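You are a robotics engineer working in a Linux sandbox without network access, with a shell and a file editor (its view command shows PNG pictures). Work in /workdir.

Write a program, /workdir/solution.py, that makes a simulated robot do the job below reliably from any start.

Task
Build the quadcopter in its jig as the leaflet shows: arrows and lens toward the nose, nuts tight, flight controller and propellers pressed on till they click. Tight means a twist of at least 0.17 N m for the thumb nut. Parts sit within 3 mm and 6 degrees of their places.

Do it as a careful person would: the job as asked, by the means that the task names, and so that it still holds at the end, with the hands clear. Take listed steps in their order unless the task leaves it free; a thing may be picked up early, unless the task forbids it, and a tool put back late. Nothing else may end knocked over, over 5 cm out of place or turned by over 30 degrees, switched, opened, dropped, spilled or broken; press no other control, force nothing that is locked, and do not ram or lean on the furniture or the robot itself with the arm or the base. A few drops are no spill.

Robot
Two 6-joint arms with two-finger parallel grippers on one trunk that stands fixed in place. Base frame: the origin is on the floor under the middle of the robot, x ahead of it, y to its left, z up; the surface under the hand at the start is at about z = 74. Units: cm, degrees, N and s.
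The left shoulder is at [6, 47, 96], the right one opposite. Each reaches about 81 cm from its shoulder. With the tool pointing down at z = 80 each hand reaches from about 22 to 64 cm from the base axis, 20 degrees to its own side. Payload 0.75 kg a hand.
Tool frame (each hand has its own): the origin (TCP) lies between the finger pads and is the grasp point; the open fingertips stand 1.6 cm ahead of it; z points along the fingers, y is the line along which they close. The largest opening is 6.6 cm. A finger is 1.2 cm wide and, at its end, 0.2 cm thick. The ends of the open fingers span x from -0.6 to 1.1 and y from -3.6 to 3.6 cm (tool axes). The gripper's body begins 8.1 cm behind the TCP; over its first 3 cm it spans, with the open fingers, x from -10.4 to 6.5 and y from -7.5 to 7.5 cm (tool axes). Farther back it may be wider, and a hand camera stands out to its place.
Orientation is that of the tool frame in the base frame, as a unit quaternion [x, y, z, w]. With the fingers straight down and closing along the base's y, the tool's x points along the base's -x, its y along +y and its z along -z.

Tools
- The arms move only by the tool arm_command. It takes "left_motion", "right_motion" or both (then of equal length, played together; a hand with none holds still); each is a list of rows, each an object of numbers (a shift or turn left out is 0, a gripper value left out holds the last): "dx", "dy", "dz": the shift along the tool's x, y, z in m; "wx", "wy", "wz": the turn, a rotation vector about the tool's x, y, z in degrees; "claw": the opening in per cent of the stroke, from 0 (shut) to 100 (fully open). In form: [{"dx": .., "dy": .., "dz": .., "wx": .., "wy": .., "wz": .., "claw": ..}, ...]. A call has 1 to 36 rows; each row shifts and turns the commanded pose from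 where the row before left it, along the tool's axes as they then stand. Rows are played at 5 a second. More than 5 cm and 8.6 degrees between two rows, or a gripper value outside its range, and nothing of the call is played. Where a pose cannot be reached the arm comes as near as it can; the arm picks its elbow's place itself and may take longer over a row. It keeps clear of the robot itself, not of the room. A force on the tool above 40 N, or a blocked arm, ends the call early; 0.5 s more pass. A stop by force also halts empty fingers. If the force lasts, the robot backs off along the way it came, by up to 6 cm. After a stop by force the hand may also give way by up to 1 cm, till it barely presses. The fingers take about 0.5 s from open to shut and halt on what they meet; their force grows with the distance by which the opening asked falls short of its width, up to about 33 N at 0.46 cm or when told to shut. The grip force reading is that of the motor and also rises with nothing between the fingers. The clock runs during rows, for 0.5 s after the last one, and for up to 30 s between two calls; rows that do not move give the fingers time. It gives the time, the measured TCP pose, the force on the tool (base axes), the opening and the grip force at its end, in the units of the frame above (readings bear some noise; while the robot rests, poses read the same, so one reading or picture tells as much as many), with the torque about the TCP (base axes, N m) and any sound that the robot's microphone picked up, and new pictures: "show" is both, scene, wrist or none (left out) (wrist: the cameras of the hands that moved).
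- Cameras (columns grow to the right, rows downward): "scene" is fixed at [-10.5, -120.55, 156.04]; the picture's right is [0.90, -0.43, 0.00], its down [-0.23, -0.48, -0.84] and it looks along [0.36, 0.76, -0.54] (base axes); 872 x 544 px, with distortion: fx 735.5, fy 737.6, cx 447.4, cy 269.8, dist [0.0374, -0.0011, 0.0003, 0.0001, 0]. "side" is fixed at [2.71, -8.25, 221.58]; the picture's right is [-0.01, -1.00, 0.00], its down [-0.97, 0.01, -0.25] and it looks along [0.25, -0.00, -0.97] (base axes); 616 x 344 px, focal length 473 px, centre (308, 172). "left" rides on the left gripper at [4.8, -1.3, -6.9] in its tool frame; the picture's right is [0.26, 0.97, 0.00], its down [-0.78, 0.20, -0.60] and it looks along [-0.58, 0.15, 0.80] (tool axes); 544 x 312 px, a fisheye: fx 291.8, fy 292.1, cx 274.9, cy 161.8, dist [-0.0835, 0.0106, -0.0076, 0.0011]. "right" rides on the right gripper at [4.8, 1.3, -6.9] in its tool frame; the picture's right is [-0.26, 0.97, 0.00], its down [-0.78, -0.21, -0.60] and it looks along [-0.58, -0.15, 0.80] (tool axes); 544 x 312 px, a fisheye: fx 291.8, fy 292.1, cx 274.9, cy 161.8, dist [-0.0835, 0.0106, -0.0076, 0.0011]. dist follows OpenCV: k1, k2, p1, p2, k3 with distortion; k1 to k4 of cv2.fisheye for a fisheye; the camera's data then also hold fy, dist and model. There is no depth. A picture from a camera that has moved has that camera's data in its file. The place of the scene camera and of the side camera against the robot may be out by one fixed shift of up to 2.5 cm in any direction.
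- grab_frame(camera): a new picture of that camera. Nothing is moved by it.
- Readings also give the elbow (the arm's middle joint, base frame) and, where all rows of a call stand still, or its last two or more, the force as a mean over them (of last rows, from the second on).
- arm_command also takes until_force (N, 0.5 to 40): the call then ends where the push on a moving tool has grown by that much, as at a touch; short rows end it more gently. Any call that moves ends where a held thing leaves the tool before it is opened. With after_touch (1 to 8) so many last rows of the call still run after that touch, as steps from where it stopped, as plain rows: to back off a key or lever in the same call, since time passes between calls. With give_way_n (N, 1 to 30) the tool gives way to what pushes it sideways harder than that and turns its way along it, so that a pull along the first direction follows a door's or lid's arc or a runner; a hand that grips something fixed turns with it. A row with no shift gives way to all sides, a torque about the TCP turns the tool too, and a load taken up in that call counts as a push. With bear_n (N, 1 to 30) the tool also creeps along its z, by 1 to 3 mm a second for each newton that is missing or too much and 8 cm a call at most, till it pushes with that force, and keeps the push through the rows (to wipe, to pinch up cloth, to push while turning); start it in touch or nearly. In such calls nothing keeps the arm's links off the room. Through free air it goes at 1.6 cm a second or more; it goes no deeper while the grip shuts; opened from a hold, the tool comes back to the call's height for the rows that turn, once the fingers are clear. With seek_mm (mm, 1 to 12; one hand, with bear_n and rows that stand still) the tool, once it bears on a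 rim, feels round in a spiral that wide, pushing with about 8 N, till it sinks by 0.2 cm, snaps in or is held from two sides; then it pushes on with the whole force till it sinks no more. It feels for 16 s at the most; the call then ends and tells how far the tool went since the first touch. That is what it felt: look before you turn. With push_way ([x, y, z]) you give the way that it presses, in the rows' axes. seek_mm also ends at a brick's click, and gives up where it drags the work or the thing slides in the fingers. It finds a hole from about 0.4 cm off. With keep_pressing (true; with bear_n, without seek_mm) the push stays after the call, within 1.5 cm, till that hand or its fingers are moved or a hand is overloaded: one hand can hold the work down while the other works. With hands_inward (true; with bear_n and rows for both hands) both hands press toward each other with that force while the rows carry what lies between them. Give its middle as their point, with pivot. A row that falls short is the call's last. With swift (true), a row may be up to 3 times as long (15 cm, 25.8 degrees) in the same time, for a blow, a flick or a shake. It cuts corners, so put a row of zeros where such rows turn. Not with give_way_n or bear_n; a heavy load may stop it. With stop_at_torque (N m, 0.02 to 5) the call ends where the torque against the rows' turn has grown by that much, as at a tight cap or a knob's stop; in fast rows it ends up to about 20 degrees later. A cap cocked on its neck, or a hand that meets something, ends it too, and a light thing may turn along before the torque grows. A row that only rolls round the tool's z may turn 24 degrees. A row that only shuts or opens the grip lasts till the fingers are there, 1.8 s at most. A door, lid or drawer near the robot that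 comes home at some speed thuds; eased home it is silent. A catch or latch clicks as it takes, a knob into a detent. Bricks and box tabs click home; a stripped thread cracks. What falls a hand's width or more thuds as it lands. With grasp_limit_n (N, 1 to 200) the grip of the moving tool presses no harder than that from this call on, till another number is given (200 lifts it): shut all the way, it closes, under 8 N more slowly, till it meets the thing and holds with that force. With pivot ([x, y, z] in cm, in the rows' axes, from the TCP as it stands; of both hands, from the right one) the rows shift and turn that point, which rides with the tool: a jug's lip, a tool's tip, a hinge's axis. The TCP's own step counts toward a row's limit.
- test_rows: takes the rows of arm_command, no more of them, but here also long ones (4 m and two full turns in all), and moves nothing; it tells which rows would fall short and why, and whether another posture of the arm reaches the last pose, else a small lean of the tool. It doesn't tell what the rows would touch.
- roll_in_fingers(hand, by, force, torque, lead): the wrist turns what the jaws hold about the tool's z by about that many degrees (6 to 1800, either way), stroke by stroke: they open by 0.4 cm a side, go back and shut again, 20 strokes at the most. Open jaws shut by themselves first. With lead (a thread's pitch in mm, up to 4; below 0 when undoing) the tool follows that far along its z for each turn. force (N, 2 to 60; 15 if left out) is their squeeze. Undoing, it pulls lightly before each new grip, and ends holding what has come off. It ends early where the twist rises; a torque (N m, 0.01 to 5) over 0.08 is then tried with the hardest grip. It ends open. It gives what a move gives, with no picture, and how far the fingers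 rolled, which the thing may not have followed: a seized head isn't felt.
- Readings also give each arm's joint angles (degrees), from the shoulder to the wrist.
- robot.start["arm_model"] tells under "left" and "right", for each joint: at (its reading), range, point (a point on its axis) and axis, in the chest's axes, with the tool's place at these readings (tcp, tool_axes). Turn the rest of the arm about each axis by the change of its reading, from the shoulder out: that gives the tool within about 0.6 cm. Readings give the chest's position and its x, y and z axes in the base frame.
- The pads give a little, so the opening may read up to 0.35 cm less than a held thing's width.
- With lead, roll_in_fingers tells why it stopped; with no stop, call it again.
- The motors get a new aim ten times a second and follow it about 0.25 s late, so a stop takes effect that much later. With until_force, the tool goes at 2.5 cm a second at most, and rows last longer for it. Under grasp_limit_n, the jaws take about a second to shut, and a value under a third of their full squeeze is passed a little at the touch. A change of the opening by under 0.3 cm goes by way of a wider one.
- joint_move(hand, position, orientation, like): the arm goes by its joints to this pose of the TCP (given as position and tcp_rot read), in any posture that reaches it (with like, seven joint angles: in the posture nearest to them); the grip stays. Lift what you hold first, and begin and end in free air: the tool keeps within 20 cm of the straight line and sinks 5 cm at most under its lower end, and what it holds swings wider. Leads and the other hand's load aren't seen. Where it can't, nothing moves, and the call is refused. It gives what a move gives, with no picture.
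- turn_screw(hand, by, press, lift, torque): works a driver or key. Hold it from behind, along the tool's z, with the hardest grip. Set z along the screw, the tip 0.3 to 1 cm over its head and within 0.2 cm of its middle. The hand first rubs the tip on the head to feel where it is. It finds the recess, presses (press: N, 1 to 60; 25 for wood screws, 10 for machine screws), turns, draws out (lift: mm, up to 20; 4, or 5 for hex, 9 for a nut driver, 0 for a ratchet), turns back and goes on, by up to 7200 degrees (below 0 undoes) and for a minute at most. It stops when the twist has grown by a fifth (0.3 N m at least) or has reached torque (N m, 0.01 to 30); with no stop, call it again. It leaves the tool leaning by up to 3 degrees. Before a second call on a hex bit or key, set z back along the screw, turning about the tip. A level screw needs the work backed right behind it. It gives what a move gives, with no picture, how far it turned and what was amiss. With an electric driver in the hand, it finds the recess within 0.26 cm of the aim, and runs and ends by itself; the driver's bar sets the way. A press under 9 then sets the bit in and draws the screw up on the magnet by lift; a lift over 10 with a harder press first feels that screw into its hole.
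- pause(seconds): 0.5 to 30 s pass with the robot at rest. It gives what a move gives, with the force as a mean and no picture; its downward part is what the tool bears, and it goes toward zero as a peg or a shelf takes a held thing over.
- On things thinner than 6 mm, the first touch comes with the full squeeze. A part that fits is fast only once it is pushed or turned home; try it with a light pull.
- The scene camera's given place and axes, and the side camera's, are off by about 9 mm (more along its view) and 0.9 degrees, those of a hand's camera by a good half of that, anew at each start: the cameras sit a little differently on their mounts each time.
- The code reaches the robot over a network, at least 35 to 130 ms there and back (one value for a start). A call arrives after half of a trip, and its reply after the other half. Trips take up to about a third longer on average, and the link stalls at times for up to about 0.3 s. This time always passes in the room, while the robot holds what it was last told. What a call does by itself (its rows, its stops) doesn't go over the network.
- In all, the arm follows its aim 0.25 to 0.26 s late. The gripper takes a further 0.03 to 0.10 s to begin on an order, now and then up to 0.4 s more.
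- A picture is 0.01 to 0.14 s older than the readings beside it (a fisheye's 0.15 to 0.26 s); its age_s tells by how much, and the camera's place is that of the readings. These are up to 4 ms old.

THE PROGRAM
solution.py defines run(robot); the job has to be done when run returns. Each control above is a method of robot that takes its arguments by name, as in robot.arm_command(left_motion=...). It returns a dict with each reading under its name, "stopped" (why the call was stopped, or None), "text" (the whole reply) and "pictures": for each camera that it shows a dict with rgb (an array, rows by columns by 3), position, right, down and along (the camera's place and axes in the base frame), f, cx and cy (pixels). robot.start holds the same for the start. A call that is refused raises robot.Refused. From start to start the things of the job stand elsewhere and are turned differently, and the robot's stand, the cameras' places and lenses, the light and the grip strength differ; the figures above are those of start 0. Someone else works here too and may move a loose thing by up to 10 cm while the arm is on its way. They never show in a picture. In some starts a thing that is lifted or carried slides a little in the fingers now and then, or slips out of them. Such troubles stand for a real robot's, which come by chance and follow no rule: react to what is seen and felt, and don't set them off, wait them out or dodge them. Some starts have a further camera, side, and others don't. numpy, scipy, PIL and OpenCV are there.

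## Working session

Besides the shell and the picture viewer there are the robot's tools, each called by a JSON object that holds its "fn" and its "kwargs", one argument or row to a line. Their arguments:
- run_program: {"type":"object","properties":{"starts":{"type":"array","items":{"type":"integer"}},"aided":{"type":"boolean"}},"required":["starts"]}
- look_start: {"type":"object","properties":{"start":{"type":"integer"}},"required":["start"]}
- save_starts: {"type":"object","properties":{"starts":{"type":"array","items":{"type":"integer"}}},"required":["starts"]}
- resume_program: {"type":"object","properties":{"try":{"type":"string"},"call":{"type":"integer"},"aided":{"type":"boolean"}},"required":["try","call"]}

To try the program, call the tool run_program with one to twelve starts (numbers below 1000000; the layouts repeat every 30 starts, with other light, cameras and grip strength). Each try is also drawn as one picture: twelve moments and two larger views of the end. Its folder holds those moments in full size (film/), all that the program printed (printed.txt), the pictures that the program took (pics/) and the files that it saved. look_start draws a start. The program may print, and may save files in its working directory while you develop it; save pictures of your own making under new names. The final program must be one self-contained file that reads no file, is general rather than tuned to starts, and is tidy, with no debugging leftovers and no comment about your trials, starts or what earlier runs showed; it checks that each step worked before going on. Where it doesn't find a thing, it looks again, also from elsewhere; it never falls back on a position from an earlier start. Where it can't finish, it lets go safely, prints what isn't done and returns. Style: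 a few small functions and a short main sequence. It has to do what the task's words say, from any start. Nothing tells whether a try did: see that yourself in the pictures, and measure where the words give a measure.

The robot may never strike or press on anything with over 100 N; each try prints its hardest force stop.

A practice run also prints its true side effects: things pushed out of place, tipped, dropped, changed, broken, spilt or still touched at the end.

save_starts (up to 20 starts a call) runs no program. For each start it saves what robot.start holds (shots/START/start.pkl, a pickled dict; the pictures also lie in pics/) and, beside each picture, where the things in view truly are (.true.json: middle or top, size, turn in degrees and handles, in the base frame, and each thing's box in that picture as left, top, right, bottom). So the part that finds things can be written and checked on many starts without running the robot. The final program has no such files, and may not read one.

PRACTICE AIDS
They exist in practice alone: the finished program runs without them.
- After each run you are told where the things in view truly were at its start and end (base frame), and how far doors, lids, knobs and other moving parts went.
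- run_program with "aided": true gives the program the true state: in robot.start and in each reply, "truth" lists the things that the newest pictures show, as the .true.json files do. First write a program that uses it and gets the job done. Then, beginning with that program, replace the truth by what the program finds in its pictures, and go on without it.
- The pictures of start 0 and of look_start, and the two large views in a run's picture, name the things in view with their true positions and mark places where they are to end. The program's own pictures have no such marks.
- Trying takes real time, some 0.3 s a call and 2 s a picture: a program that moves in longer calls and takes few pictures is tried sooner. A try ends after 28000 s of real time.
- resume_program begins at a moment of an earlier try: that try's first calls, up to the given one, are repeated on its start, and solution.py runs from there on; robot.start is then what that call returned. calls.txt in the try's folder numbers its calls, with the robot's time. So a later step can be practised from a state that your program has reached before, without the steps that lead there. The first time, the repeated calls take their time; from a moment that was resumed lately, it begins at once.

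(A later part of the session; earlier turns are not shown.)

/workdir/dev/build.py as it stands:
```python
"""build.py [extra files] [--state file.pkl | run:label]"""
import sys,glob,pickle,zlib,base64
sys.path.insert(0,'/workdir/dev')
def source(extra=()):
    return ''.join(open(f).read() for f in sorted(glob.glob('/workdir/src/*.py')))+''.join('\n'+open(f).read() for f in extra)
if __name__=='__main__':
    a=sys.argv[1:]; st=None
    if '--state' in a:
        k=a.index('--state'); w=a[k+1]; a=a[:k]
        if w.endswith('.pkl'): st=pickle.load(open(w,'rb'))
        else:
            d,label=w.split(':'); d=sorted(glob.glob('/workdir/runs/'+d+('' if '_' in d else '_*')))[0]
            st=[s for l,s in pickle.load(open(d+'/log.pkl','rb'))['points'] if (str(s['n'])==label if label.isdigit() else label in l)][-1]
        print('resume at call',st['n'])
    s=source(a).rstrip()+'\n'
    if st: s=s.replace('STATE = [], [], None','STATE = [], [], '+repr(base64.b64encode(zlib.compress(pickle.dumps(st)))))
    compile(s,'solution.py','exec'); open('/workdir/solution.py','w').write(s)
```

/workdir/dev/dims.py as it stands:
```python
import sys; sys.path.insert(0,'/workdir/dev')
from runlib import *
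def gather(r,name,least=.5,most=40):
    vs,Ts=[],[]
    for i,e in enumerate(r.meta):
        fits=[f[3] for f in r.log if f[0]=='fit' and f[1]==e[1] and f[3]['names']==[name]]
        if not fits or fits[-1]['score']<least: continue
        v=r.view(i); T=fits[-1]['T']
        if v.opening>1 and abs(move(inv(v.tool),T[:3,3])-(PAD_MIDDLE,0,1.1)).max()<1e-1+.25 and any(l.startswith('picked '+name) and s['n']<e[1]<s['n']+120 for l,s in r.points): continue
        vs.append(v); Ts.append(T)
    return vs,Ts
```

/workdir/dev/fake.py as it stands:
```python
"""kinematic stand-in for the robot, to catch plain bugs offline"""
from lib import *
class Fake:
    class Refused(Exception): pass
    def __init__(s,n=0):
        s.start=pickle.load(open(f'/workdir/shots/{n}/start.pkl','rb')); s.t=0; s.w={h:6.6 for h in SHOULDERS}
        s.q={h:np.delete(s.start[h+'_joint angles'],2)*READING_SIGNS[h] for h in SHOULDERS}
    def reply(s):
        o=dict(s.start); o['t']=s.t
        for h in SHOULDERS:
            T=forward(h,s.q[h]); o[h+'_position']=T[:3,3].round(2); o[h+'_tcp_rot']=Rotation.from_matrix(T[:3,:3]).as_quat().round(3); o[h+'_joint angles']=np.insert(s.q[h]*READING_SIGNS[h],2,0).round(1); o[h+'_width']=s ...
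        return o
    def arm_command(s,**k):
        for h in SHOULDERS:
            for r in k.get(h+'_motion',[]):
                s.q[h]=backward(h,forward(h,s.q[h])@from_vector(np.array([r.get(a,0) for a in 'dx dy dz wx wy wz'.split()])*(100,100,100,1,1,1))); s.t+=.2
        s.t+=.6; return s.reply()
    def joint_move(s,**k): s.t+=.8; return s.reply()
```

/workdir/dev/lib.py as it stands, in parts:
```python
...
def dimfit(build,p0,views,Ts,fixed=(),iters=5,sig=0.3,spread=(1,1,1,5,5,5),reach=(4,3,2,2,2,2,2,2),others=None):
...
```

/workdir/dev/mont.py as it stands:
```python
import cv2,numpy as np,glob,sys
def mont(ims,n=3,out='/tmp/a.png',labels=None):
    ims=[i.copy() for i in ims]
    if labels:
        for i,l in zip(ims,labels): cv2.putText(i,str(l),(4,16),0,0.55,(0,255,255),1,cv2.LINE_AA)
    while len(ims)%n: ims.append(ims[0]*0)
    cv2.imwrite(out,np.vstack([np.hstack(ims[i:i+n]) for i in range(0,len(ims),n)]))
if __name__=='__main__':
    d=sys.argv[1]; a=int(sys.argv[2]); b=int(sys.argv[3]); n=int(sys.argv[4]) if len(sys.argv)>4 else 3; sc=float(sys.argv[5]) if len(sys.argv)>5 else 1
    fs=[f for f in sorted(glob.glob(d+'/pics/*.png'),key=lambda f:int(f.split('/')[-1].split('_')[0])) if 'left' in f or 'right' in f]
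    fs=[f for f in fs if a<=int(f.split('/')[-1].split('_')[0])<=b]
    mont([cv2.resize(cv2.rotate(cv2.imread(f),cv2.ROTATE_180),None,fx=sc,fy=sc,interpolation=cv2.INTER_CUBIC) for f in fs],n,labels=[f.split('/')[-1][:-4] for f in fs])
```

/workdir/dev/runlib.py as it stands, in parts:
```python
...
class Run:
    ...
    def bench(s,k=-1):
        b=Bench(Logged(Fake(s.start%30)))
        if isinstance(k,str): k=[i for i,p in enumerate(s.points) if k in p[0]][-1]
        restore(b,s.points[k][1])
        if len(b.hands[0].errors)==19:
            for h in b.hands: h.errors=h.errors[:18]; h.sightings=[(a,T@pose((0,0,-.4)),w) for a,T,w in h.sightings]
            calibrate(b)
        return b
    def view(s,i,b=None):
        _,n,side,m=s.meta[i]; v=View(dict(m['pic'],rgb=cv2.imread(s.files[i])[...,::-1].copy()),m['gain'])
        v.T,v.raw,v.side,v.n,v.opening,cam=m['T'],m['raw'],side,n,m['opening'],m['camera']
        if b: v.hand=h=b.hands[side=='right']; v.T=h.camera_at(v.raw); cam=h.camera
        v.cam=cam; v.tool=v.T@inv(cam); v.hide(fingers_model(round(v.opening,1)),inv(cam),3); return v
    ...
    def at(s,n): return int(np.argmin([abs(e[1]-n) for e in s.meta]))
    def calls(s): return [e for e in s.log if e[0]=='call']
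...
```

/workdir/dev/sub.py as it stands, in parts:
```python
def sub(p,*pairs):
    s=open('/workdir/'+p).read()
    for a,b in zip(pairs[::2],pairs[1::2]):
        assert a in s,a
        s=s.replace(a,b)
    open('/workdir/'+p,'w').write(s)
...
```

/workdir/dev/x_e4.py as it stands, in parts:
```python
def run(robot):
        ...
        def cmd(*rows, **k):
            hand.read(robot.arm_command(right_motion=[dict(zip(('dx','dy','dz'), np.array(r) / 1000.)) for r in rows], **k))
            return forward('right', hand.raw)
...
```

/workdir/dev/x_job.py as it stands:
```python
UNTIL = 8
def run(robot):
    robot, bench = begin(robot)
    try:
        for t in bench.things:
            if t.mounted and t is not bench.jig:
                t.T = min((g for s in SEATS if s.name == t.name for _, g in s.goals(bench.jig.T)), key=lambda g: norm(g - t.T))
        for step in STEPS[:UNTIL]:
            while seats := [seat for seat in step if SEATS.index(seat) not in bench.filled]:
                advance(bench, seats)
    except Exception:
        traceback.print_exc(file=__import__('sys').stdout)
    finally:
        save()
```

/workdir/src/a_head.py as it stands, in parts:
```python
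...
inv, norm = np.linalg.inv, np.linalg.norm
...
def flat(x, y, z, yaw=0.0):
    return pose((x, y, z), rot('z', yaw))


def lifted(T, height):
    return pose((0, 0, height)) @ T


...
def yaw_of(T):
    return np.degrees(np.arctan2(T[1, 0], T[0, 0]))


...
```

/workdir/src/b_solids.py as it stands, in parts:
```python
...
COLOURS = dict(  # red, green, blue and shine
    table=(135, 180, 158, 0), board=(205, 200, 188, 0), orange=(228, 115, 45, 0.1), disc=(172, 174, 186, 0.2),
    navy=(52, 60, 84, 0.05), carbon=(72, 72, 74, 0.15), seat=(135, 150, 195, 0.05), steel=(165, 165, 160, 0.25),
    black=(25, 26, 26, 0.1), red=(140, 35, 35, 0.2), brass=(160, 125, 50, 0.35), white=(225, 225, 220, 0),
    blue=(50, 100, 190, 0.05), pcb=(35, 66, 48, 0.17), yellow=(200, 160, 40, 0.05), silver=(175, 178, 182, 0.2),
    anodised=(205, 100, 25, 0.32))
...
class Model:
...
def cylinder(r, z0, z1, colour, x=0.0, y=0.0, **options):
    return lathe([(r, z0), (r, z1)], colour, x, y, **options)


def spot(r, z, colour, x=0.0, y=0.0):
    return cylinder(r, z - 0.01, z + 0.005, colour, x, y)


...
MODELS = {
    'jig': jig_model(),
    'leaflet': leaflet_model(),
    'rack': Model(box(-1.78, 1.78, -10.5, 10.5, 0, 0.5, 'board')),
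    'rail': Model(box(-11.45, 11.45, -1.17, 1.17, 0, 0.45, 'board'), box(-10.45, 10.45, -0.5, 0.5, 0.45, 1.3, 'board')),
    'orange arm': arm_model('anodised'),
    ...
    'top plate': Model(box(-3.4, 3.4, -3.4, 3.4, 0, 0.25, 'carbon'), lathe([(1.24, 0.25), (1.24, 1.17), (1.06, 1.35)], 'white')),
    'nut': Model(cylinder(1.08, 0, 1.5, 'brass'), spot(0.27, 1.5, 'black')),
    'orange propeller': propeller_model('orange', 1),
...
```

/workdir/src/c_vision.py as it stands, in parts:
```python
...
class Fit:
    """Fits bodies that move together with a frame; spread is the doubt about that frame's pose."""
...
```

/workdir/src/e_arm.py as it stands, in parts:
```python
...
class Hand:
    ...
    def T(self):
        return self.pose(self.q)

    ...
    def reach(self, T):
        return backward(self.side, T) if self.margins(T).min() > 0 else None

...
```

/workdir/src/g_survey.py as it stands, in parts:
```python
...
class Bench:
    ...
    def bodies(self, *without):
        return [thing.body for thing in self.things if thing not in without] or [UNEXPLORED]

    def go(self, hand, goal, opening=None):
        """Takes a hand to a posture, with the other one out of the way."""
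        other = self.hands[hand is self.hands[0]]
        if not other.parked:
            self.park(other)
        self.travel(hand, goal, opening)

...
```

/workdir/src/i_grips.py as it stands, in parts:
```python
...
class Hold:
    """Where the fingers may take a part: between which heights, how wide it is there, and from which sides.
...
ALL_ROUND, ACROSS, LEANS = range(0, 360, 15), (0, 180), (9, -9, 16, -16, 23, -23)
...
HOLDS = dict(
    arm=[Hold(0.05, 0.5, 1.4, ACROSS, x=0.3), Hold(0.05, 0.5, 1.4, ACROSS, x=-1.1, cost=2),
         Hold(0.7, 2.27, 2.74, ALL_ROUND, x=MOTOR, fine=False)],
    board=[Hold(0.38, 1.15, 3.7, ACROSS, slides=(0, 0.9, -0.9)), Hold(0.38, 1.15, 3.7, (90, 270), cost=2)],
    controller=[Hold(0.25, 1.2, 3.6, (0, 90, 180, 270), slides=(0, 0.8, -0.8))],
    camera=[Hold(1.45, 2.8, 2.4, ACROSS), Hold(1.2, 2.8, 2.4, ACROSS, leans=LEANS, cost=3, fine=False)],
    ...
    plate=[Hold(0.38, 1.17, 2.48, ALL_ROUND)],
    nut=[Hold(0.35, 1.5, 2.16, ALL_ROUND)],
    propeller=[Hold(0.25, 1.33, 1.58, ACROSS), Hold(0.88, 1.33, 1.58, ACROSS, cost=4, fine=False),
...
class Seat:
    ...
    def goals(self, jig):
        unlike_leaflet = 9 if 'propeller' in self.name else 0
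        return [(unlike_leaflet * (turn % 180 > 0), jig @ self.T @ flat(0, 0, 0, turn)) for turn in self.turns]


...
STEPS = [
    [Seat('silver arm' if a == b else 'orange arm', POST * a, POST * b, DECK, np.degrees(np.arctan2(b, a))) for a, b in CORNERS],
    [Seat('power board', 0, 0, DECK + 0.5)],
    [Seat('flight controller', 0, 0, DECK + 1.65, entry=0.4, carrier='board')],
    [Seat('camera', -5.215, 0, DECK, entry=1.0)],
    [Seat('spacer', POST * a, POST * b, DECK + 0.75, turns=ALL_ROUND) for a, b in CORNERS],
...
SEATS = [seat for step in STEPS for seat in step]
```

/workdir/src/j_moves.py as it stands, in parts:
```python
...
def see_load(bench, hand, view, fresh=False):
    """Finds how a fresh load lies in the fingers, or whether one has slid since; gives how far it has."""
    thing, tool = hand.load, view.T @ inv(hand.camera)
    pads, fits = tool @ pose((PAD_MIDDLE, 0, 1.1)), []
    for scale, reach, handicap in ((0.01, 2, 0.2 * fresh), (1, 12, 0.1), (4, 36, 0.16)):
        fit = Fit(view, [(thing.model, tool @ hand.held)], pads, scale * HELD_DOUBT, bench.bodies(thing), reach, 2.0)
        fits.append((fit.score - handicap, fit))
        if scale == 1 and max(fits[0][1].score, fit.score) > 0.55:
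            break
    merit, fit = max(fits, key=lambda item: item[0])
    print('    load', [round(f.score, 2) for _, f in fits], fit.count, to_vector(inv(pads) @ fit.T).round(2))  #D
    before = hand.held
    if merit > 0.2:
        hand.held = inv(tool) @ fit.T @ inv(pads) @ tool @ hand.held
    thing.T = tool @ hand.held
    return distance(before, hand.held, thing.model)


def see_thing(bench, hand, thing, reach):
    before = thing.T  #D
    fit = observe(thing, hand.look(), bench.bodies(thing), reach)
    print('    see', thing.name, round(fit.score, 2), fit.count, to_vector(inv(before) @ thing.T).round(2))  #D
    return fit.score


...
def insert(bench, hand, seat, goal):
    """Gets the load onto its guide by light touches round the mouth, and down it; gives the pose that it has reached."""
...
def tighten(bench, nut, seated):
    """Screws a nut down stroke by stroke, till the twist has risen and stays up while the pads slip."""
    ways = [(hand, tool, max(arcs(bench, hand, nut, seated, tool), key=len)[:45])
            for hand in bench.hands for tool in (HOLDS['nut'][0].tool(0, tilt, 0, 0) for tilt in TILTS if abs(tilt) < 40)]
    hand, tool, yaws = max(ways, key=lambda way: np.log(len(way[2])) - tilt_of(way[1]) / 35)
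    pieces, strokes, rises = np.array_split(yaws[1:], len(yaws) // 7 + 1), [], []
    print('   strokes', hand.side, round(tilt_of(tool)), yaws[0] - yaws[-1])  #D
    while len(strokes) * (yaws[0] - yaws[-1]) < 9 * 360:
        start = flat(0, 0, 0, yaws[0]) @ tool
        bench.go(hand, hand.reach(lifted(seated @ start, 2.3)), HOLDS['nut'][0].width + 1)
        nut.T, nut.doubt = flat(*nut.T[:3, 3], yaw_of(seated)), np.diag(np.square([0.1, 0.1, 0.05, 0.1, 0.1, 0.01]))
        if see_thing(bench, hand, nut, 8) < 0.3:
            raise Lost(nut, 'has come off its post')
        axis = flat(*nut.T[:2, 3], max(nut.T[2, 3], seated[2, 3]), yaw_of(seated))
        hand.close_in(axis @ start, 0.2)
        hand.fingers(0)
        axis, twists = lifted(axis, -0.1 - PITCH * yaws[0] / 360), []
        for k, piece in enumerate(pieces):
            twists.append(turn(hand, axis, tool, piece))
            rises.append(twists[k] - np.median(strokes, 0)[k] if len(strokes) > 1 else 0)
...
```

View /tmp/a.png

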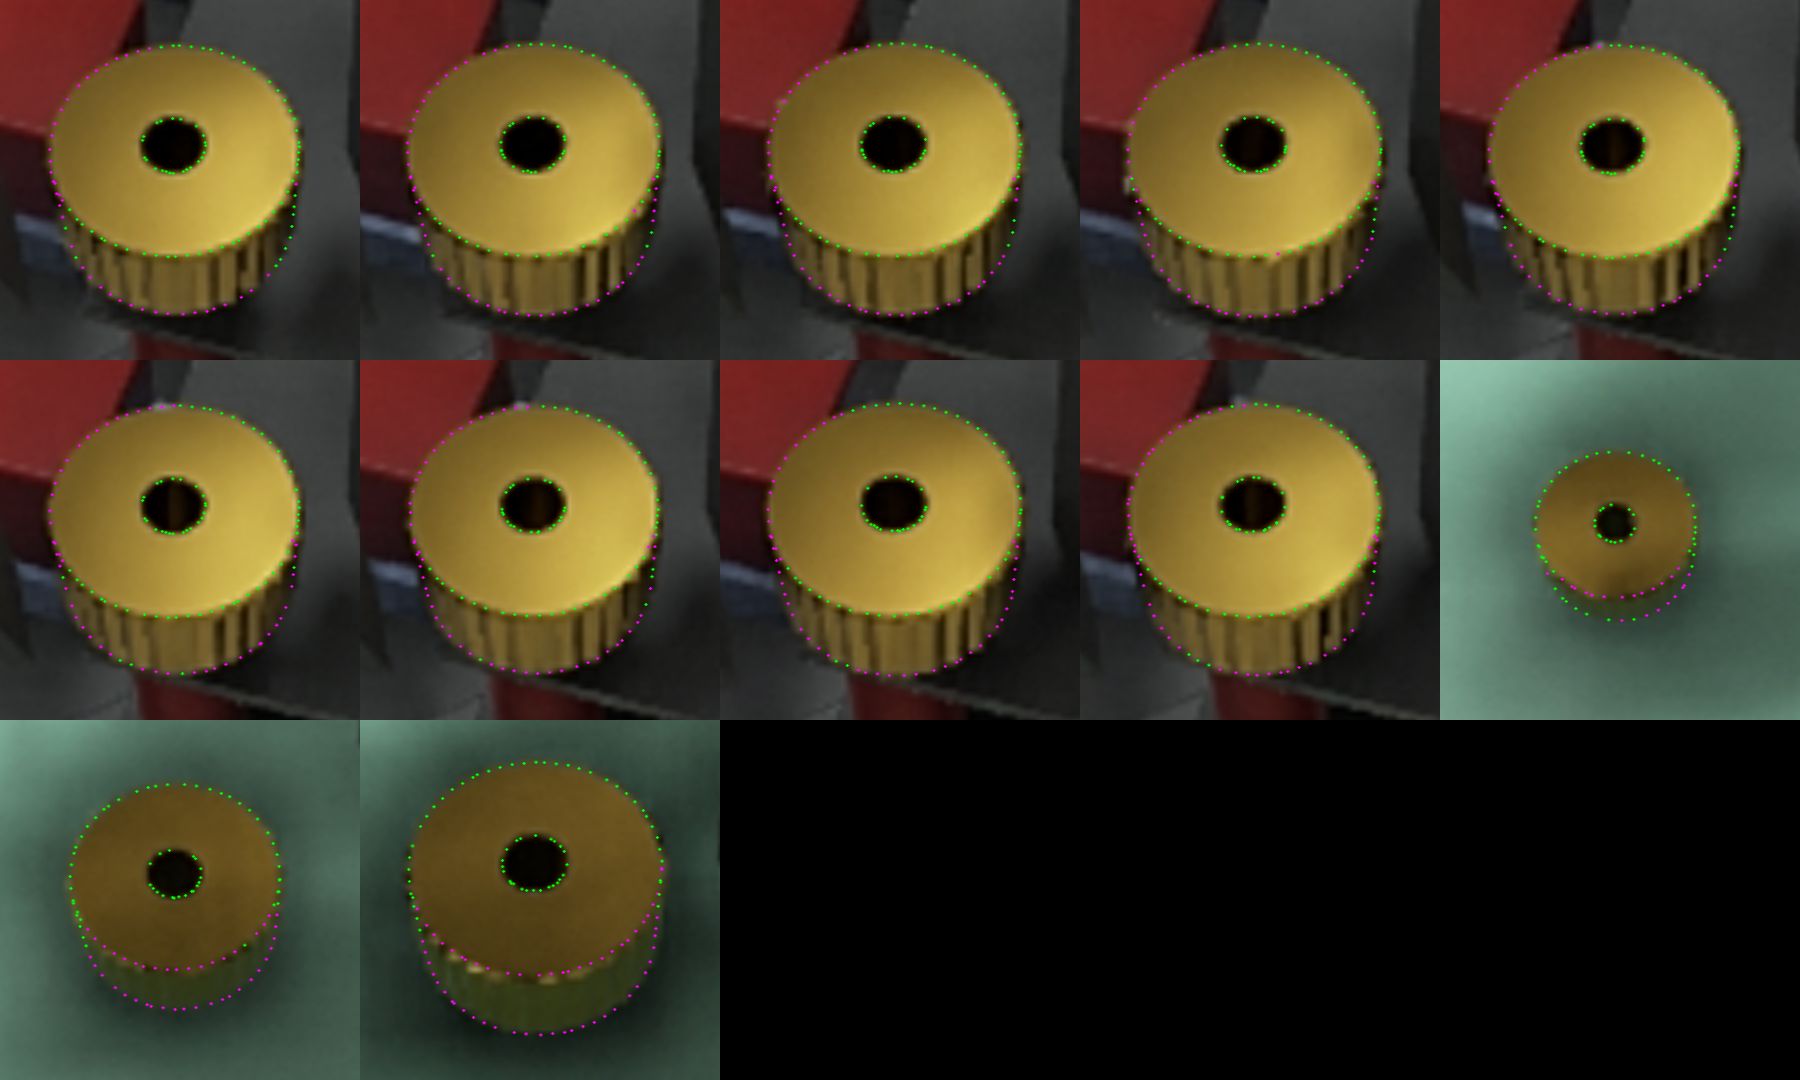

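```bash
cd /workdir; grep -h opening runs/01[78]*/printed.txt | cut -c1-30 | head -20; cat > /tmp/nutd.py <<'E'
import sys; sys.path.insert(0,'/workdir/dev')
from dims import *
import lib
def build(p): return Model(cylinder(p['R'],p['z1']-p['H'],p['z1'],'brass'),spot(p['h'],p['z1'],'black'))
b=Run('018').bench('mounted top')
for t in b.things:
    if t.mounted and t is not b.jig: t.T = min((g for s in SEATS if s.name == t.name for _, g in s.goals(b.jig.T)), key=lambda g: norm(g - t.T))
built=[t for t in b.things if t.mounted and t.kind!='arm']
for run in ('019','020','021','022','023'):
    r=Run(run)
    for i,e in enumerate(r.meta):
        fits=[f[3] for f in r.log if f[0]=='fit' and f[1]==e[1] and f[3]['names']==['nut']]
        if fits and (fits[0]['score']>.4 or e[1]==798):
            v=r.view(i); T=fits[0]['T']
            if v.opening>2.5 and T[2,3]>78:
                f=Fit(v,[t.body for t in built],b.jig.T,(.15,.15,.1,.2,.2,.3),[(MODELS['nut'],T)],8)
                seat=min((s.T for s in STEPS[6]),key=lambda S:norm((f.T@S-T)[:3,3]))
                print(run,e[1],round(f.score,2),end=' ')
                p,Ts=dimfit(build,dict(R=1.08,H=1.17,z1=T[2,3]-79.7+1.5+.6*(e[1]==798),h=.27),[v],[f.T@seat],spread=(.001,.001,.001,.01,.01,.01),iters=7,reach=(8,6,4,3,2,2,2))
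    if run=='023':
        vs=[r.view(r.at(n)) for n in (761,763,766)]; 
        for v in vs:
            f=[f[3] for f in r.log if f[0]=='fit' and f[1]==v.n][0]
            for R in (1.08,1.04,1.0):
                g=Fit(v,[(build(dict(R=R,H=1.17*R/1.08,z1=1.5,h=.275*R/1.08)),f['T'])],f['T'],(1,1,1,.1,.1,.01),(),8); g=Fit(v,[(g.bodies[0][0],g.T)],g.T,(1,1,1,.1,.1,.01),(),4); print(v.n,R,g.T[:3,3]+(0,0,1.5),round(g.score,2))
E
python3 /tmp/nutd.py
```

```text
    opening 1.34 held [ 0.03  
    opening 1.33 held [-0.08  
    opening 2.67 held [ 0.08  
    opening 1.34 held [-0.02  
    opening 2.65 held [-0.04  
    opening 1.33 held [ 0.05 -
    opening 3.67 held [-0.05  
    opening 3.5 held [-0.01  0
    opening 2.28 held [ 0.06 -
    opening 1.17 held [-0.05  
    opening 1.17 held [-0.01  
    opening 1.12 held [-0.05  
    opening 1.12 held [ 0.14  
    opening 2.35 held [-0.02  
    opening 2.07 held [-0.03  
020 814 0.51 rms 0.177 R=1.057±0.009, H=1.135±0.115, z1=2.077±0.016, h=0.270±0.011
020 824 0.52 rms 0.244 R=1.054±0.009, H=1.154±0.122, z1=2.007±0.016, h=0.270±0.012
020 834 0.51 rms 0.373 R=1.040±0.010, H=1.183±0.173, z1=1.990±0.018, h=0.265±0.017
020 844 0.51 rms 0.198 R=1.049±0.009, H=1.149±0.161, z1=1.959±0.017, h=0.267±0.012
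020 854 0.49 rms 0.298 R=1.048±0.010, H=1.143±0.106, z1=1.888±0.019, h=0.260±0.015
020 864 0.51 rms 0.434 R=1.035±0.013, H=1.202±0.137, z1=1.725±0.025, h=0.267±0.040
020 880 0.52 rms 0.308 R=1.049±0.010, H=1.158±0.118, z1=1.721±0.019, h=0.270±0.017
020 896 0.51 rms 0.425 R=1.048±0.012, H=1.283±0.146, z1=1.642±0.021, h=0.253±0.021
020 912 0.51 rms 0.41 R=1.043±0.012, H=1.180±0.132, z1=1.590±0.022, h=0.258±0.024
023 798 0.53 rms 0.429 R=1.087±0.014, H=1.047±0.134, z1=1.983±0.029, h=0.265±0.022
761 1.08 [ 36.783 -50.538  75.195] 0.73
761 1.04 [ 36.585 -50.51   75.725] 0.73
761 1.0 [ 36.377 -50.481  76.279] 0.74
763 1.08 [ 36.754 -50.552  75.311] 0.57
763 1.04 [ 36.554 -50.52   75.712] 0.58
763 1.0 [ 36.364 -50.491  76.094] 0.58
766 1.08 [ 36.736 -50.551  75.361] 0.52
766 1.04 [ 36.554 -50.52   75.656] 0.53
766 1.0 [ 36.348 -50.481  75.983] 0.51
```

```bash
cd /workdir; cat > /tmp/nutd.py <<'E'
import sys; sys.path.insert(0,'/workdir/dev')
from dims import *
import lib
b=Run('018').bench('mounted top')
for t in b.things:
    if t.mounted and t is not b.jig: t.T = min((g for s in SEATS if s.name == t.name for _, g in s.goals(b.jig.T)), key=lambda g: norm(g - t.T))
others=[t.body for t in b.things if t.name!='nut']
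items=[]
for run in ('018','020','023'):
    r=Run(run)
    for i,e in enumerate(r.meta):
        fits=[f[3] for f in r.log if f[0]=='fit' and f[1]==e[1] and f[3]['names']==['nut']]
        if fits and (fits[0]['score']>.4): items.append((r.view(i),fits[0]['T']))
items=items[::2]
for name,col in (('plain',None),('a',(160,125,50,.35)),('b',(120,115,45,.3)),('c',(100,100,40,.3)),('d',(130,115,45,.1))):
    if col: COLOURS['knurl']=col; m=Model(cylinder(1.05,.45,1.59,'knurl'),cylinder(1.05,1.58,1.6,'brass'),spot(.265,1.6,'black'),cylinder(.65,0,.46,'knurl'))
    else: m=Model(cylinder(1.05,.45,1.6,'brass'),spot(.265,1.6,'black'),cylinder(.65,0,.46,'brass'))
    fs=[Fit(v,[(m,T)],T,(.3,.3,.3,1,1,.01),others,10,2.0) for v,T in items]
    print(name,np.round([f.score for f in fs],2),np.round([f.T[2,3] for f in fs],2),[f.count for f in fs])
E
python3 /tmp/nutd.py
```

```text
plain [0.71 0.51 0.2  0.92 0.9  0.87 0.91 0.88 0.58 0.02 0.1 ] [74.08 73.94 81.51 80.1  80.08 79.98 79.87 79.75 73.98 77.35 82.18] [118, 183, 136, 181, 183, 181, 180, 182, 153, 138, 138]
a [0.86 0.66 0.19 0.93 0.93 0.89 0.93 0.9  0.7  0.05 0.11] [74.07 73.91 81.5  80.1  80.07 79.97 79.87 79.76 73.96 77.33 82.16] [155, 250, 135, 245, 251, 247, 249, 248, 208, 137, 136]
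b [0.93 0.67 0.16 0.93 0.92 0.9  0.92 0.88 0.7  0.02 0.11] [74.07 73.91 81.38 80.09 80.08 79.98 79.87 79.76 73.95 77.37 82.17] [156, 250, 149, 245, 251, 247, 249, 250, 208, 137, 138]
c [0.93 0.67 0.19 0.93 0.92 0.89 0.92 0.89 0.71 0.03 0.1 ] [74.07 73.91 81.37 80.1  80.08 79.98 79.87 79.76 73.95 77.36 82.16] [156, 251, 147, 245, 251, 247, 248, 251, 208, 138, 135]
d [0.91 0.67 0.19 0.93 0.92 0.89 0.93 0.89 0.7  0.03 0.1 ] [74.07 73.91 81.5  80.1  80.08 79.97 79.87 79.76 73.95 77.36 82.17] [156, 250, 136, 245, 251, 247, 249, 250, 208, 139, 137]
```

```bash
cd /workdir; python3 - <<'E'
import sys; sys.path.insert(0,'dev')
from sub import *
sub('src/b_solids.py',"Model(cylinder(1.08, 0, 1.5, 'brass'), spot(0.27, 1.5, 'black'))","Model(cylinder(1.05, 0.45, 1.6, 'brass'), cylinder(0.65, 0, 0.46, 'brass'), spot(0.265, 1.6, 'black'))")
sub('src/i_grips.py',"Hold(0.35, 1.5, 2.16, ALL_ROUND)","Hold(0.42, 1.6, 2.16, ALL_ROUND)")
sub('src/j_moves.py',"(4, 36, 0.16)","(4, 36, 0.25)",
"""    while len(strokes) * (yaws[0] - yaws[-1]) < 9 * 360:
        start = flat(0, 0, 0, yaws[0]) @ tool
        bench.go(hand, hand.reach(lifted(seated @ start, 2.3)), HOLDS['nut'][0].width + 1)
        nut.T, nut.doubt = flat(*nut.T[:3, 3], yaw_of(seated)), np.diag(np.square([0.1, 0.1, 0.05, 0.1, 0.1, 0.01]))
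        if see_thing(bench, hand, nut, 8) < 0.3:""",
"""    nut.T = lifted(seated, 0.42)
    while len(strokes) * (yaws[0] - yaws[-1]) < 9 * 360:
        start = flat(0, 0, 0, yaws[0]) @ tool
        bench.go(hand, hand.reach(lifted(seated @ start, 2.3)), HOLDS['nut'][0].width + 1)
        nut.T, nut.doubt = flat(*nut.T[:3, 3], yaw_of(seated)), np.diag(np.square([0.1, 0.1, 0.05, 0.1, 0.1, 0.01]))
        if see_thing(bench, hand, nut, 14) < 0.3:""")
E
python3 dev/build.py dev/x_log.py dev/x_job.py --state 018:758
```

```text
resume at call 758
```

{"fn": "resume_program", "kwargs": {
  "try": "018_start0",
  "call": 758
}}

```text
start 0: the program ran to its end; ended at 1180 s after 183 calls; force stops 0; side effects: quad nut2 is still touched; picture: runs/024_start0/film.png
truly, at the start (base frame, cm): orange motor arm middle [38.1, 34.8, 75.8], turned 149.0 degrees; silver motor arm middle [30.1, 16.3, 76.3], turned 80.0 degrees; orange motor arm middle [36.8, 18.7, 76.3], turned 94.0 degrees; silver motor arm middle [48.6, 27.8, 75.8], turned -101.0 degrees; power board middle [28.4, -36.1, 74.8], turned 180.0 degrees; nose camera middle [64.3, -47.7, 75.4], turned -128.0 degrees; red spacer middle [29.1, -14.6, 75.3], turned 91.0 degrees; red spacer middle [46.9, -24.5, 75.3], turned 97.0 degrees; red spacer middle [61.3, -4.8, 75.3], turned -32.0 degrees; red spacer middle [31.6, -46.4, 75.3], turned 108.0 degrees; top plate middle [47.4, -60.9, 74.7], turned 50.0 degrees; orange propeller middle [65.9, 20.4, 74.9], turned 138.0 degrees; white propeller middle [41.0, -26.8, 74.9], turned -26.0 degrees; orange propeller middle [54.6, -46.6, 74.9], turned 142.0 degrees; white propeller middle [41.7, 4.8, 74.9], turned 90.0 degrees; flight controller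 middle [33.2, -23.6, 74.6], turned 28.0 degrees
truly, at the end (base frame, cm): orange motor arm middle [51.5, -13.3, 77.2], turned -45.0 degrees; silver motor arm middle [51.5, -2.6, 77.2], turned 45.0 degrees; orange motor arm middle [40.5, -2.7, 77.2], turned 137.0 degrees; silver motor arm middle [40.7, -13.4, 77.3], turned -134.0 degrees; power board middle [47.0, -8.0, 77.4], turned -90.0 degrees; nose camera middle [40.4, -7.9, 77.6], turned -90.0 degrees; red spacer middle [48.7, -10.5, 78.2], turned -164.0 degrees; red spacer middle [43.5, -5.4, 78.2], turned -158.0 degrees; red spacer middle [43.5, -10.6, 78.2], turned 125.0 degrees; top plate middle [46.1, -7.9, 80.2], turned 0.0 degrees; orange propeller middle [65.9, 20.4, 74.9], turned 138.0 degrees; white propeller middle [41.0, -26.8, 74.9], turned -26.0 degrees; orange propeller middle [54.6, -46.6, 74.9], turned 142.0 degrees; white propeller middle [41.7, 4.8, 74.9], turned 90.0 degrees; flight controller middle [46.1, -8.0, 78.4], turned -90.0 degrees; thumb nut middle [66.7, -37.6, 74.8], turned -62.0 degrees
-0.05 -0.06  0.04  0.1  -0.04 -0.08]
   check nut 0.87 157 [-0.   -0.    0.1   0.06  0.34 -0.25]
[915] t=1144 mounted nut
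  mount nut [ 60.3 -30.2] 0.0 right 0 [-2.6  2.6  5.7  0.   0.   0. ]
    see nut 0.79 120 [-0.16  0.04  0.06  0.09 -0.01  0.  ]
    see nut 0.75 153 [ 0.   -0.   -0.    0.25 -0.01  0.  ]
    miss [0.6 0.7 1. ]
    see nut 0.73 183 [ 0.    0.01 -0.02  0.12 -0.05  0.02]
    opening 2.06 held [ 0.   -0.05  0.01  0.28 -0.02 -0.06]
    load [0.42, 0.53, 0.56] 124 [-0.03  0.03  0.01  0.05  0.12  0.  ]
[926] t=1158 picked nut
    load [0.48, 0.5, 0.58] 125 [ 0.  0. -0. -0. -0.  0.]
    jig 0.72 780 [-0.02 -0.02  0.03  0.26 -0.1  -0.17]
    lower 0.35 [ 1.6 -0.3  0.4] [0.9, 1.3, 2.6]
    load [0.71, 0.69] 125 [-0. -0. -0. -0. -0.  0.]
    jig 0.71 769 [ 0.   -0.01  0.04  0.32 -0.07 -0.19]
    lower 0.35 [0.6 0.3 0.6] [1.3, 2.2, 2.8]
    load [0.72, 0.72] 125 [ 0. -0. -0. -0. -0.  0.]
    jig 0.72 782 [-0.   -0.02  0.02  0.29 -0.1  -0.19]
    lower -0.35 [1.4 1.  3.6] [5.4, 4.9, 9.7]
   mouth lies deeper by 0.03
    lower -0.37 [0.7 0.5 1.4] [1.9, 2.7, 6.6]
    lower -0.54 [0.8 0.5 3. ] [2.0, 3.0, 8.5]
   attempt 0 offset [-0.7  0. ] depth 0.24
[940] t=1172 inserted nut
Traceback (most recent call last):
  File "solution.py", line 1704, in run
    advance(bench, seats)
    ~~~~~~~^^^^^^^^^^^^^^
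  File "solution.py", line 1617, in advance
    mount(bench, grip.hand, seat, goal)
    ~~~~~^^^^^^^^^^^^^^^^^^^^^^^^^^^^^^
  File "solution.py", line 1561, in mount
    start_thread(bench, hand, goal)
    ~~~~~~~~~~~~^^^^^^^^^^^^^^^^^^^
  File "solution.py", line 1501, in start_thread
    turn(hand, axis, tool, yaws[yaws >= 0][::-1])
    ~~~~^^^^^^^^^^^^^^^^^^^^^^^^^^^^^^^^^^^^^^^^^
  File "solution.py", line 1491, in turn
    hand.follow(backward(hand.side, np.array([axis @ flat(0, 0, PITCH * yaw / 360, yaw) @ tool for yaw in yaws])))
    ~~~~~~~~~~~^^^^^^^^^^^^^^^^^^^^^^^^^^^^^^^^^^^^^^^^^^^^^^^^^^^^^^^^^^^^^^^^^^^^^^^^^^^^^^^^^^^^^^^^^^^^^^^^^^^
  File "solution.py", line 791, in follow
    self.play(aims, **options)
    ~~~~~~~~~^^^^^^^^^^^^^^^^^
  File "solution.py", line 1642, in play
    o = _play(self, aims, *a, **k)
  File "solution.py", line 782, in play
    self.send('arm_command', **{f'{self.side}_motion': rows[first:first + 36]}, **options)
    ~~~~~~~~~^^^^^^^^^^^^^^^^^^^^^^^^^^^^^^^^^^^^^^^^^^^^^^^^^^^^^^^^^^^^^^^^^^^^^^^^^^^^^
  File "solution.py", line 758, in send
    raise Lost(thing, 'slipped out')
<run_path>.Lost: a nut slipped out
```

```bash
cd /workdir; grep -v -e 'see nut' -e miss runs/024*/printed.txt | head -90; python3 - <<'E'
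import sys; sys.path.insert(0,'/workdir/dev')
from runlib import *
r=Run('024')
for c in r.calls()[-5:]: print(c[1],c[2],len(c[3].get('right_motion',[])),c[4]['text'][:700].replace('\n',' | '))
for e in r.log[-3:]:
    if e[0]=='play': print(e[3])
E
```

```text
  mount nut [ 36.5 -50.5] 0.0 right 0 [ 2.6 -2.6  5.7  0.   0.   0. ]
    opening 2.07 held [-0.05 -0.03 -0.05  0.17  0.07 -0.04]
    load [0.5, 0.74] 124 [-0.05  0.03  0.01  0.07 -0.28  0.  ]
[769] t=880 picked nut
    load [0.64, 0.63] 124 [ 0.  0.  0.  0.  0. -0.]
    jig 0.91 313 [-0.03 -0.04  0.04  0.46 -0.21  0.13]
    lower 0.35 [0.8 0.2 1.2] [1.8, 2.3, 1.8]
    load [0.73, 0.74] 124 [ 0.  0.  0.  0.  0. -0.]
    jig 0.9 316 [-0.03 -0.05  0.02  0.47 -0.2   0.14]
    lower 0.35 [0.9 0.2 0.8] [1.7, 0.8, 2.9]
    load [0.74, 0.74] 124 [ 0. -0.  0.  0.  0. -0.]
    jig 0.91 320 [-0.02 -0.05  0.03  0.45 -0.21  0.15]
    lower -0.35 [0.9 0.6 4.5] [3.4, 1.9, 9.3]
   mouth lies deeper by -0.03
    lower -0.37 [0.5 0.6 1.6] [2.0, 1.4, 3.1]
    lower -0.54 [0.5 0.7 3.2] [-4.4, -4.3, 4.7]
   attempt 0 offset [-0.6 -0.1] depth 0.22
[783] t=894 inserted nut
   strokes right 0 264
    stroke 0 z 0.47 [0.09 0.05 0.13 0.06 0.06 0.09 0.08] [0 0 0 0 0 0 0] 2.06
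    stroke 1 z 0.42 [0.1  0.06 0.08 0.08 0.08 0.11 0.05] [0 0 0 0 0 0 0] 2.07
    stroke 2 z 0.40 [0.07 0.08 0.06 0.11 0.1  0.08 0.09] [-0.02  0.02 -0.04  0.04  0.03 -0.02  0.03] 2.07
    stroke 3 z 0.35 [0.05 0.04 0.12 0.11 0.09 0.08 0.09] [-0.04 -0.02  0.04  0.03  0.01 -0.01  0.01] 2.04
    stroke 4 z 0.29 [0.09 0.07 0.12 0.11 0.09 0.08 0.11] [ 0.01  0.02  0.02  0.01  0.01 -0.    0.03] 2.06
    stroke 5 z 0.26 [0.03 0.07 0.13 0.1  0.08 0.05 0.07] [-0.06  0.01  0.01 -0.01 -0.01 -0.03 -0.02] 2.07
    stroke 6 z 0.23 [0.11 0.08 0.05 0.08 0.07 0.07 0.19] [ 0.03  0.01 -0.07 -0.02 -0.02 -0.01  0.11] 2.07
    stroke 7 z 0.18 [0.35 0.32] [0.26 0.25] 2.07
    jig 0.71 614 [-0.05 -0.06  0.04  0.1  -0.04 -0.08]
   check nut 0.87 157 [-0.   -0.    0.1   0.06  0.34 -0.25]
[915] t=1144 mounted nut
  mount nut [ 60.3 -30.2] 0.0 right 0 [-2.6  2.6  5.7  0.   0.   0. ]
    opening 2.06 held [ 0.   -0.05  0.01  0.28 -0.02 -0.06]
    load [0.42, 0.53, 0.56] 124 [-0.03  0.03  0.01  0.05  0.12  0.  ]
[926] t=1158 picked nut
    load [0.48, 0.5, 0.58] 125 [ 0.  0. -0. -0. -0.  0.]
    jig 0.72 780 [-0.02 -0.02  0.03  0.26 -0.1  -0.17]
    lower 0.35 [ 1.6 -0.3  0.4] [0.9, 1.3, 2.6]
    load [0.71, 0.69] 125 [-0. -0. -0. -0. -0.  0.]
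    jig 0.71 769 [ 0.   -0.01  0.04  0.32 -0.07 -0.19]
    lower 0.35 [0.6 0.3 0.6] [1.3, 2.2, 2.8]
    load [0.72, 0.72] 125 [ 0. -0. -0. -0. -0.  0.]
    jig 0.72 782 [-0.   -0.02  0.02  0.29 -0.1  -0.19]
    lower -0.35 [1.4 1.  3.6] [5.4, 4.9, 9.7]
   mouth lies deeper by 0.03
    lower -0.37 [0.7 0.5 1.4] [1.9, 2.7, 6.6]
    lower -0.54 [0.8 0.5 3. ] [2.0, 3.0, 8.5]
   attempt 0 offset [-0.7  0. ] depth 0.24
[940] t=1172 inserted nut
Traceback (most recent call last):
  File "solution.py", line 1704, in run
    advance(bench, seats)
    ~~~~~~~^^^^^^^^^^^^^^
  File "solution.py", line 1617, in advance
    mount(bench, grip.hand, seat, goal)
    ~~~~~^^^^^^^^^^^^^^^^^^^^^^^^^^^^^^
  File "solution.py", line 1561, in mount
    start_thread(bench, hand, goal)
    ~~~~~~~~~~~~^^^^^^^^^^^^^^^^^^^
  File "solution.py", line 1501, in start_thread
    turn(hand, axis, tool, yaws[yaws >= 0][::-1])
    ~~~~^^^^^^^^^^^^^^^^^^^^^^^^^^^^^^^^^^^^^^^^^
  File "solution.py", line 1491, in turn
    hand.follow(backward(hand.side, np.array([axis @ flat(0, 0, PITCH * yaw / 360, yaw) @ tool for yaw in yaws])))
    ~~~~~~~~~~~^^^^^^^^^^^^^^^^^^^^^^^^^^^^^^^^^^^^^^^^^^^^^^^^^^^^^^^^^^^^^^^^^^^^^^^^^^^^^^^^^^^^^^^^^^^^^^^^^^^
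  File "solution.py", line 791, in follow
    self.play(aims, **options)
    ~~~~~~~~~^^^^^^^^^^^^^^^^^
  File "solution.py", line 1642, in play
    o = _play(self, aims, *a, **k)
  File "solution.py", line 782, in play
    self.send('arm_command', **{f'{self.side}_motion': rows[first:first + 36]}, **options)
    ~~~~~~~~~^^^^^^^^^^^^^^^^^^^^^^^^^^^^^^^^^^^^^^^^^^^^^^^^^^^^^^^^^^^^^^^^^^^^^^^^^^^^^
  File "solution.py", line 758, in send
    raise Lost(thing, 'slipped out')
<run_path>.Lost: a nut slipped out
937 joint_move 0 t: 1169.6 | left_position: [32.6, 65.64, 104.78] | left_tcp_rot: [-0.298, 0.946, 0.03, 0.122] | left_contact_force: [0.0, -0.4, -0.9] | left_wrist_torque: [0.0, 0.02, -0.01] | left_width: 3.86 | left_grasp_force: 0.0 | left_joint angles: [-35.7, -15.7, 0.0, 110.2, 1.2, 71.2, -1.0] | left_elbow: [4.11, 45.61, 126.5] | right_position: [43.8, -5.36, 82.36] | right_tcp_rot: [0.039, 0.999, 0.014, -0.013] | right_contact_force: [5.4, 4.9, 9.7] | right_wrist_torque: [-0.23, 0.11, 0.12] | right_width: 2.06 | right_grasp_force: 33.3 | right_joint angles: [47.0, 51.6, 0.0, 53.2, 2.3, 75.1, 50.9] | right_elbow: [24.61, -27.08, 110.0] | chest position: [-0.02, 0.01, 96.0] | chest axes: [[1.0, 0.0, 0.0002], [0.0, 1.0, 0.0], [-0.0002, 0.0, 
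938 joint_move 0 t: 1170.4 | left_position: [32.6, 65.64, 104.78] | left_tcp_rot: [-0.298, 0.946, 0.03, 0.122] | left_contact_force: [-0.2, 0.3, -0.3] | left_wrist_torque: [0.01, -0.02, -0.01] | left_width: 3.86 | left_grasp_force: 0.1 | left_joint angles: [-35.7, -15.7, 0.0, 110.2, 1.2, 71.2, -1.0] | left_elbow: [4.11, 45.61, 126.5] | right_position: [43.64, -5.73, 83.15] | right_tcp_rot: [0.039, 0.999, 0.009, -0.018] | right_contact_force: [7.5, 8.5, -1.8] | right_wrist_torque: [0.05, 0.01, -0.08] | right_width: 2.06 | right_grasp_force: 32.9 | right_joint angles: [46.9, 50.7, 0.0, 53.4, 2.3, 76.6, 50.7] | right_elbow: [24.5, -27.29, 110.38] | chest position: [0.0, 0.01, 96.0] | chest axes: [[1.0, 0.0, 0.0], [0.0, 1.0, 0.0], [0.0, 0.0, 1.0]]
939 joint_move 0 t: 1171.2 | left_position: [32.6, 65.64, 104.78] | left_tcp_rot: [-0.298, 0.946, 0.03, 0.122] | left_contact_force: [-0.4, -0.2, 0.0] | left_wrist_torque: [-0.03, 0.02, -0.01] | left_width: 3.86 | left_grasp_force: 0.1 | left_joint angles: [-35.7, -15.7, 0.0, 110.2, 1.2, 71.2, -1.0] | left_elbow: [4.11, 45.61, 126.5] | right_position: [43.74, -5.7, 82.13] | right_tcp_rot: [0.039, 0.999, 0.01, -0.014] | right_contact_force: [1.9, 2.7, 6.6] | right_wrist_torque: [-0.04, 0.08, -0.01] | right_width: 2.06 | right_grasp_force: 33.3 | right_joint angles: [46.8, 51.2, 0.0, 54.3, 2.2, 74.7, 50.7] | right_elbow: [24.6, -27.2, 110.08] | chest position: [-0.01, 0.01, 96.0] | chest axes: [[1.0, 0.0, 0.0001], [0.0, 1.0, 0.0], [-0.0001, 0.0,
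940 joint_move 0 t: 1172.0 | left_position: [32.6, 65.64, 104.78] | left_tcp_rot: [-0.298, 0.946, 0.03, 0.122] | left_contact_force: [-0.6, -0.6, -0.7] | left_wrist_torque: [-0.01, -0.02, 0.0] | left_width: 3.86 | left_grasp_force: 0.1 | left_joint angles: [-35.7, -15.7, 0.0, 110.2, 1.2, 71.2, -1.0] | left_elbow: [4.11, 45.61, 126.5] | right_position: [43.75, -5.7, 82.12] | right_tcp_rot: [0.039, 0.999, 0.01, -0.014] | right_contact_force: [2.0, 3.0, 8.5] | right_wrist_torque: [-0.12, 0.13, -0.01] | right_width: 2.06 | right_grasp_force: 33.5 | right_joint angles: [46.8, 51.2, 0.0, 54.3, 2.2, 74.6, 50.7] | right_elbow: [24.6, -27.2, 110.08] | chest position: [-0.01, 0.01, 96.0] | chest axes: [[1.0, 0.0, 0.0002], [0.0, 1.0, 0.0], [-0.0002, 0.0,
941 arm_command 36 t: 1179.9 | left_position: [32.6, 65.64, 104.78] | left_tcp_rot: [-0.298, 0.946, 0.03, 0.122] | left_contact_force: [-0.1, 0.6, 0.5] | left_wrist_torque: [-0.01, 0.03, 0.01] | left_width: 3.86 | left_grasp_force: 0.2 | left_joint angles: [-35.7, -15.7, 0.0, 110.2, 1.2, 71.2, -1.0] | left_elbow: [4.11, 45.61, 126.5] | right_position: [41.99, -6.37, 82.11] | right_tcp_rot: [0.975, 0.219, -0.04, -0.001] | right_contact_force: [-12.1, -11.3, 7.5] | right_wrist_torque: [0.08, -0.36, -0.33] | right_width: 1.36 | right_grasp_force: 33.1 | right_joint angles: [47.5, 50.2, 0.0, 56.5, 2.8, 77.1, -158.7] | right_elbow: [24.22, -27.19, 110.6] | right joints allow a turn about the tool's z of: [330.0, -10.0] | chest position: [-0.05, -0.03
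```

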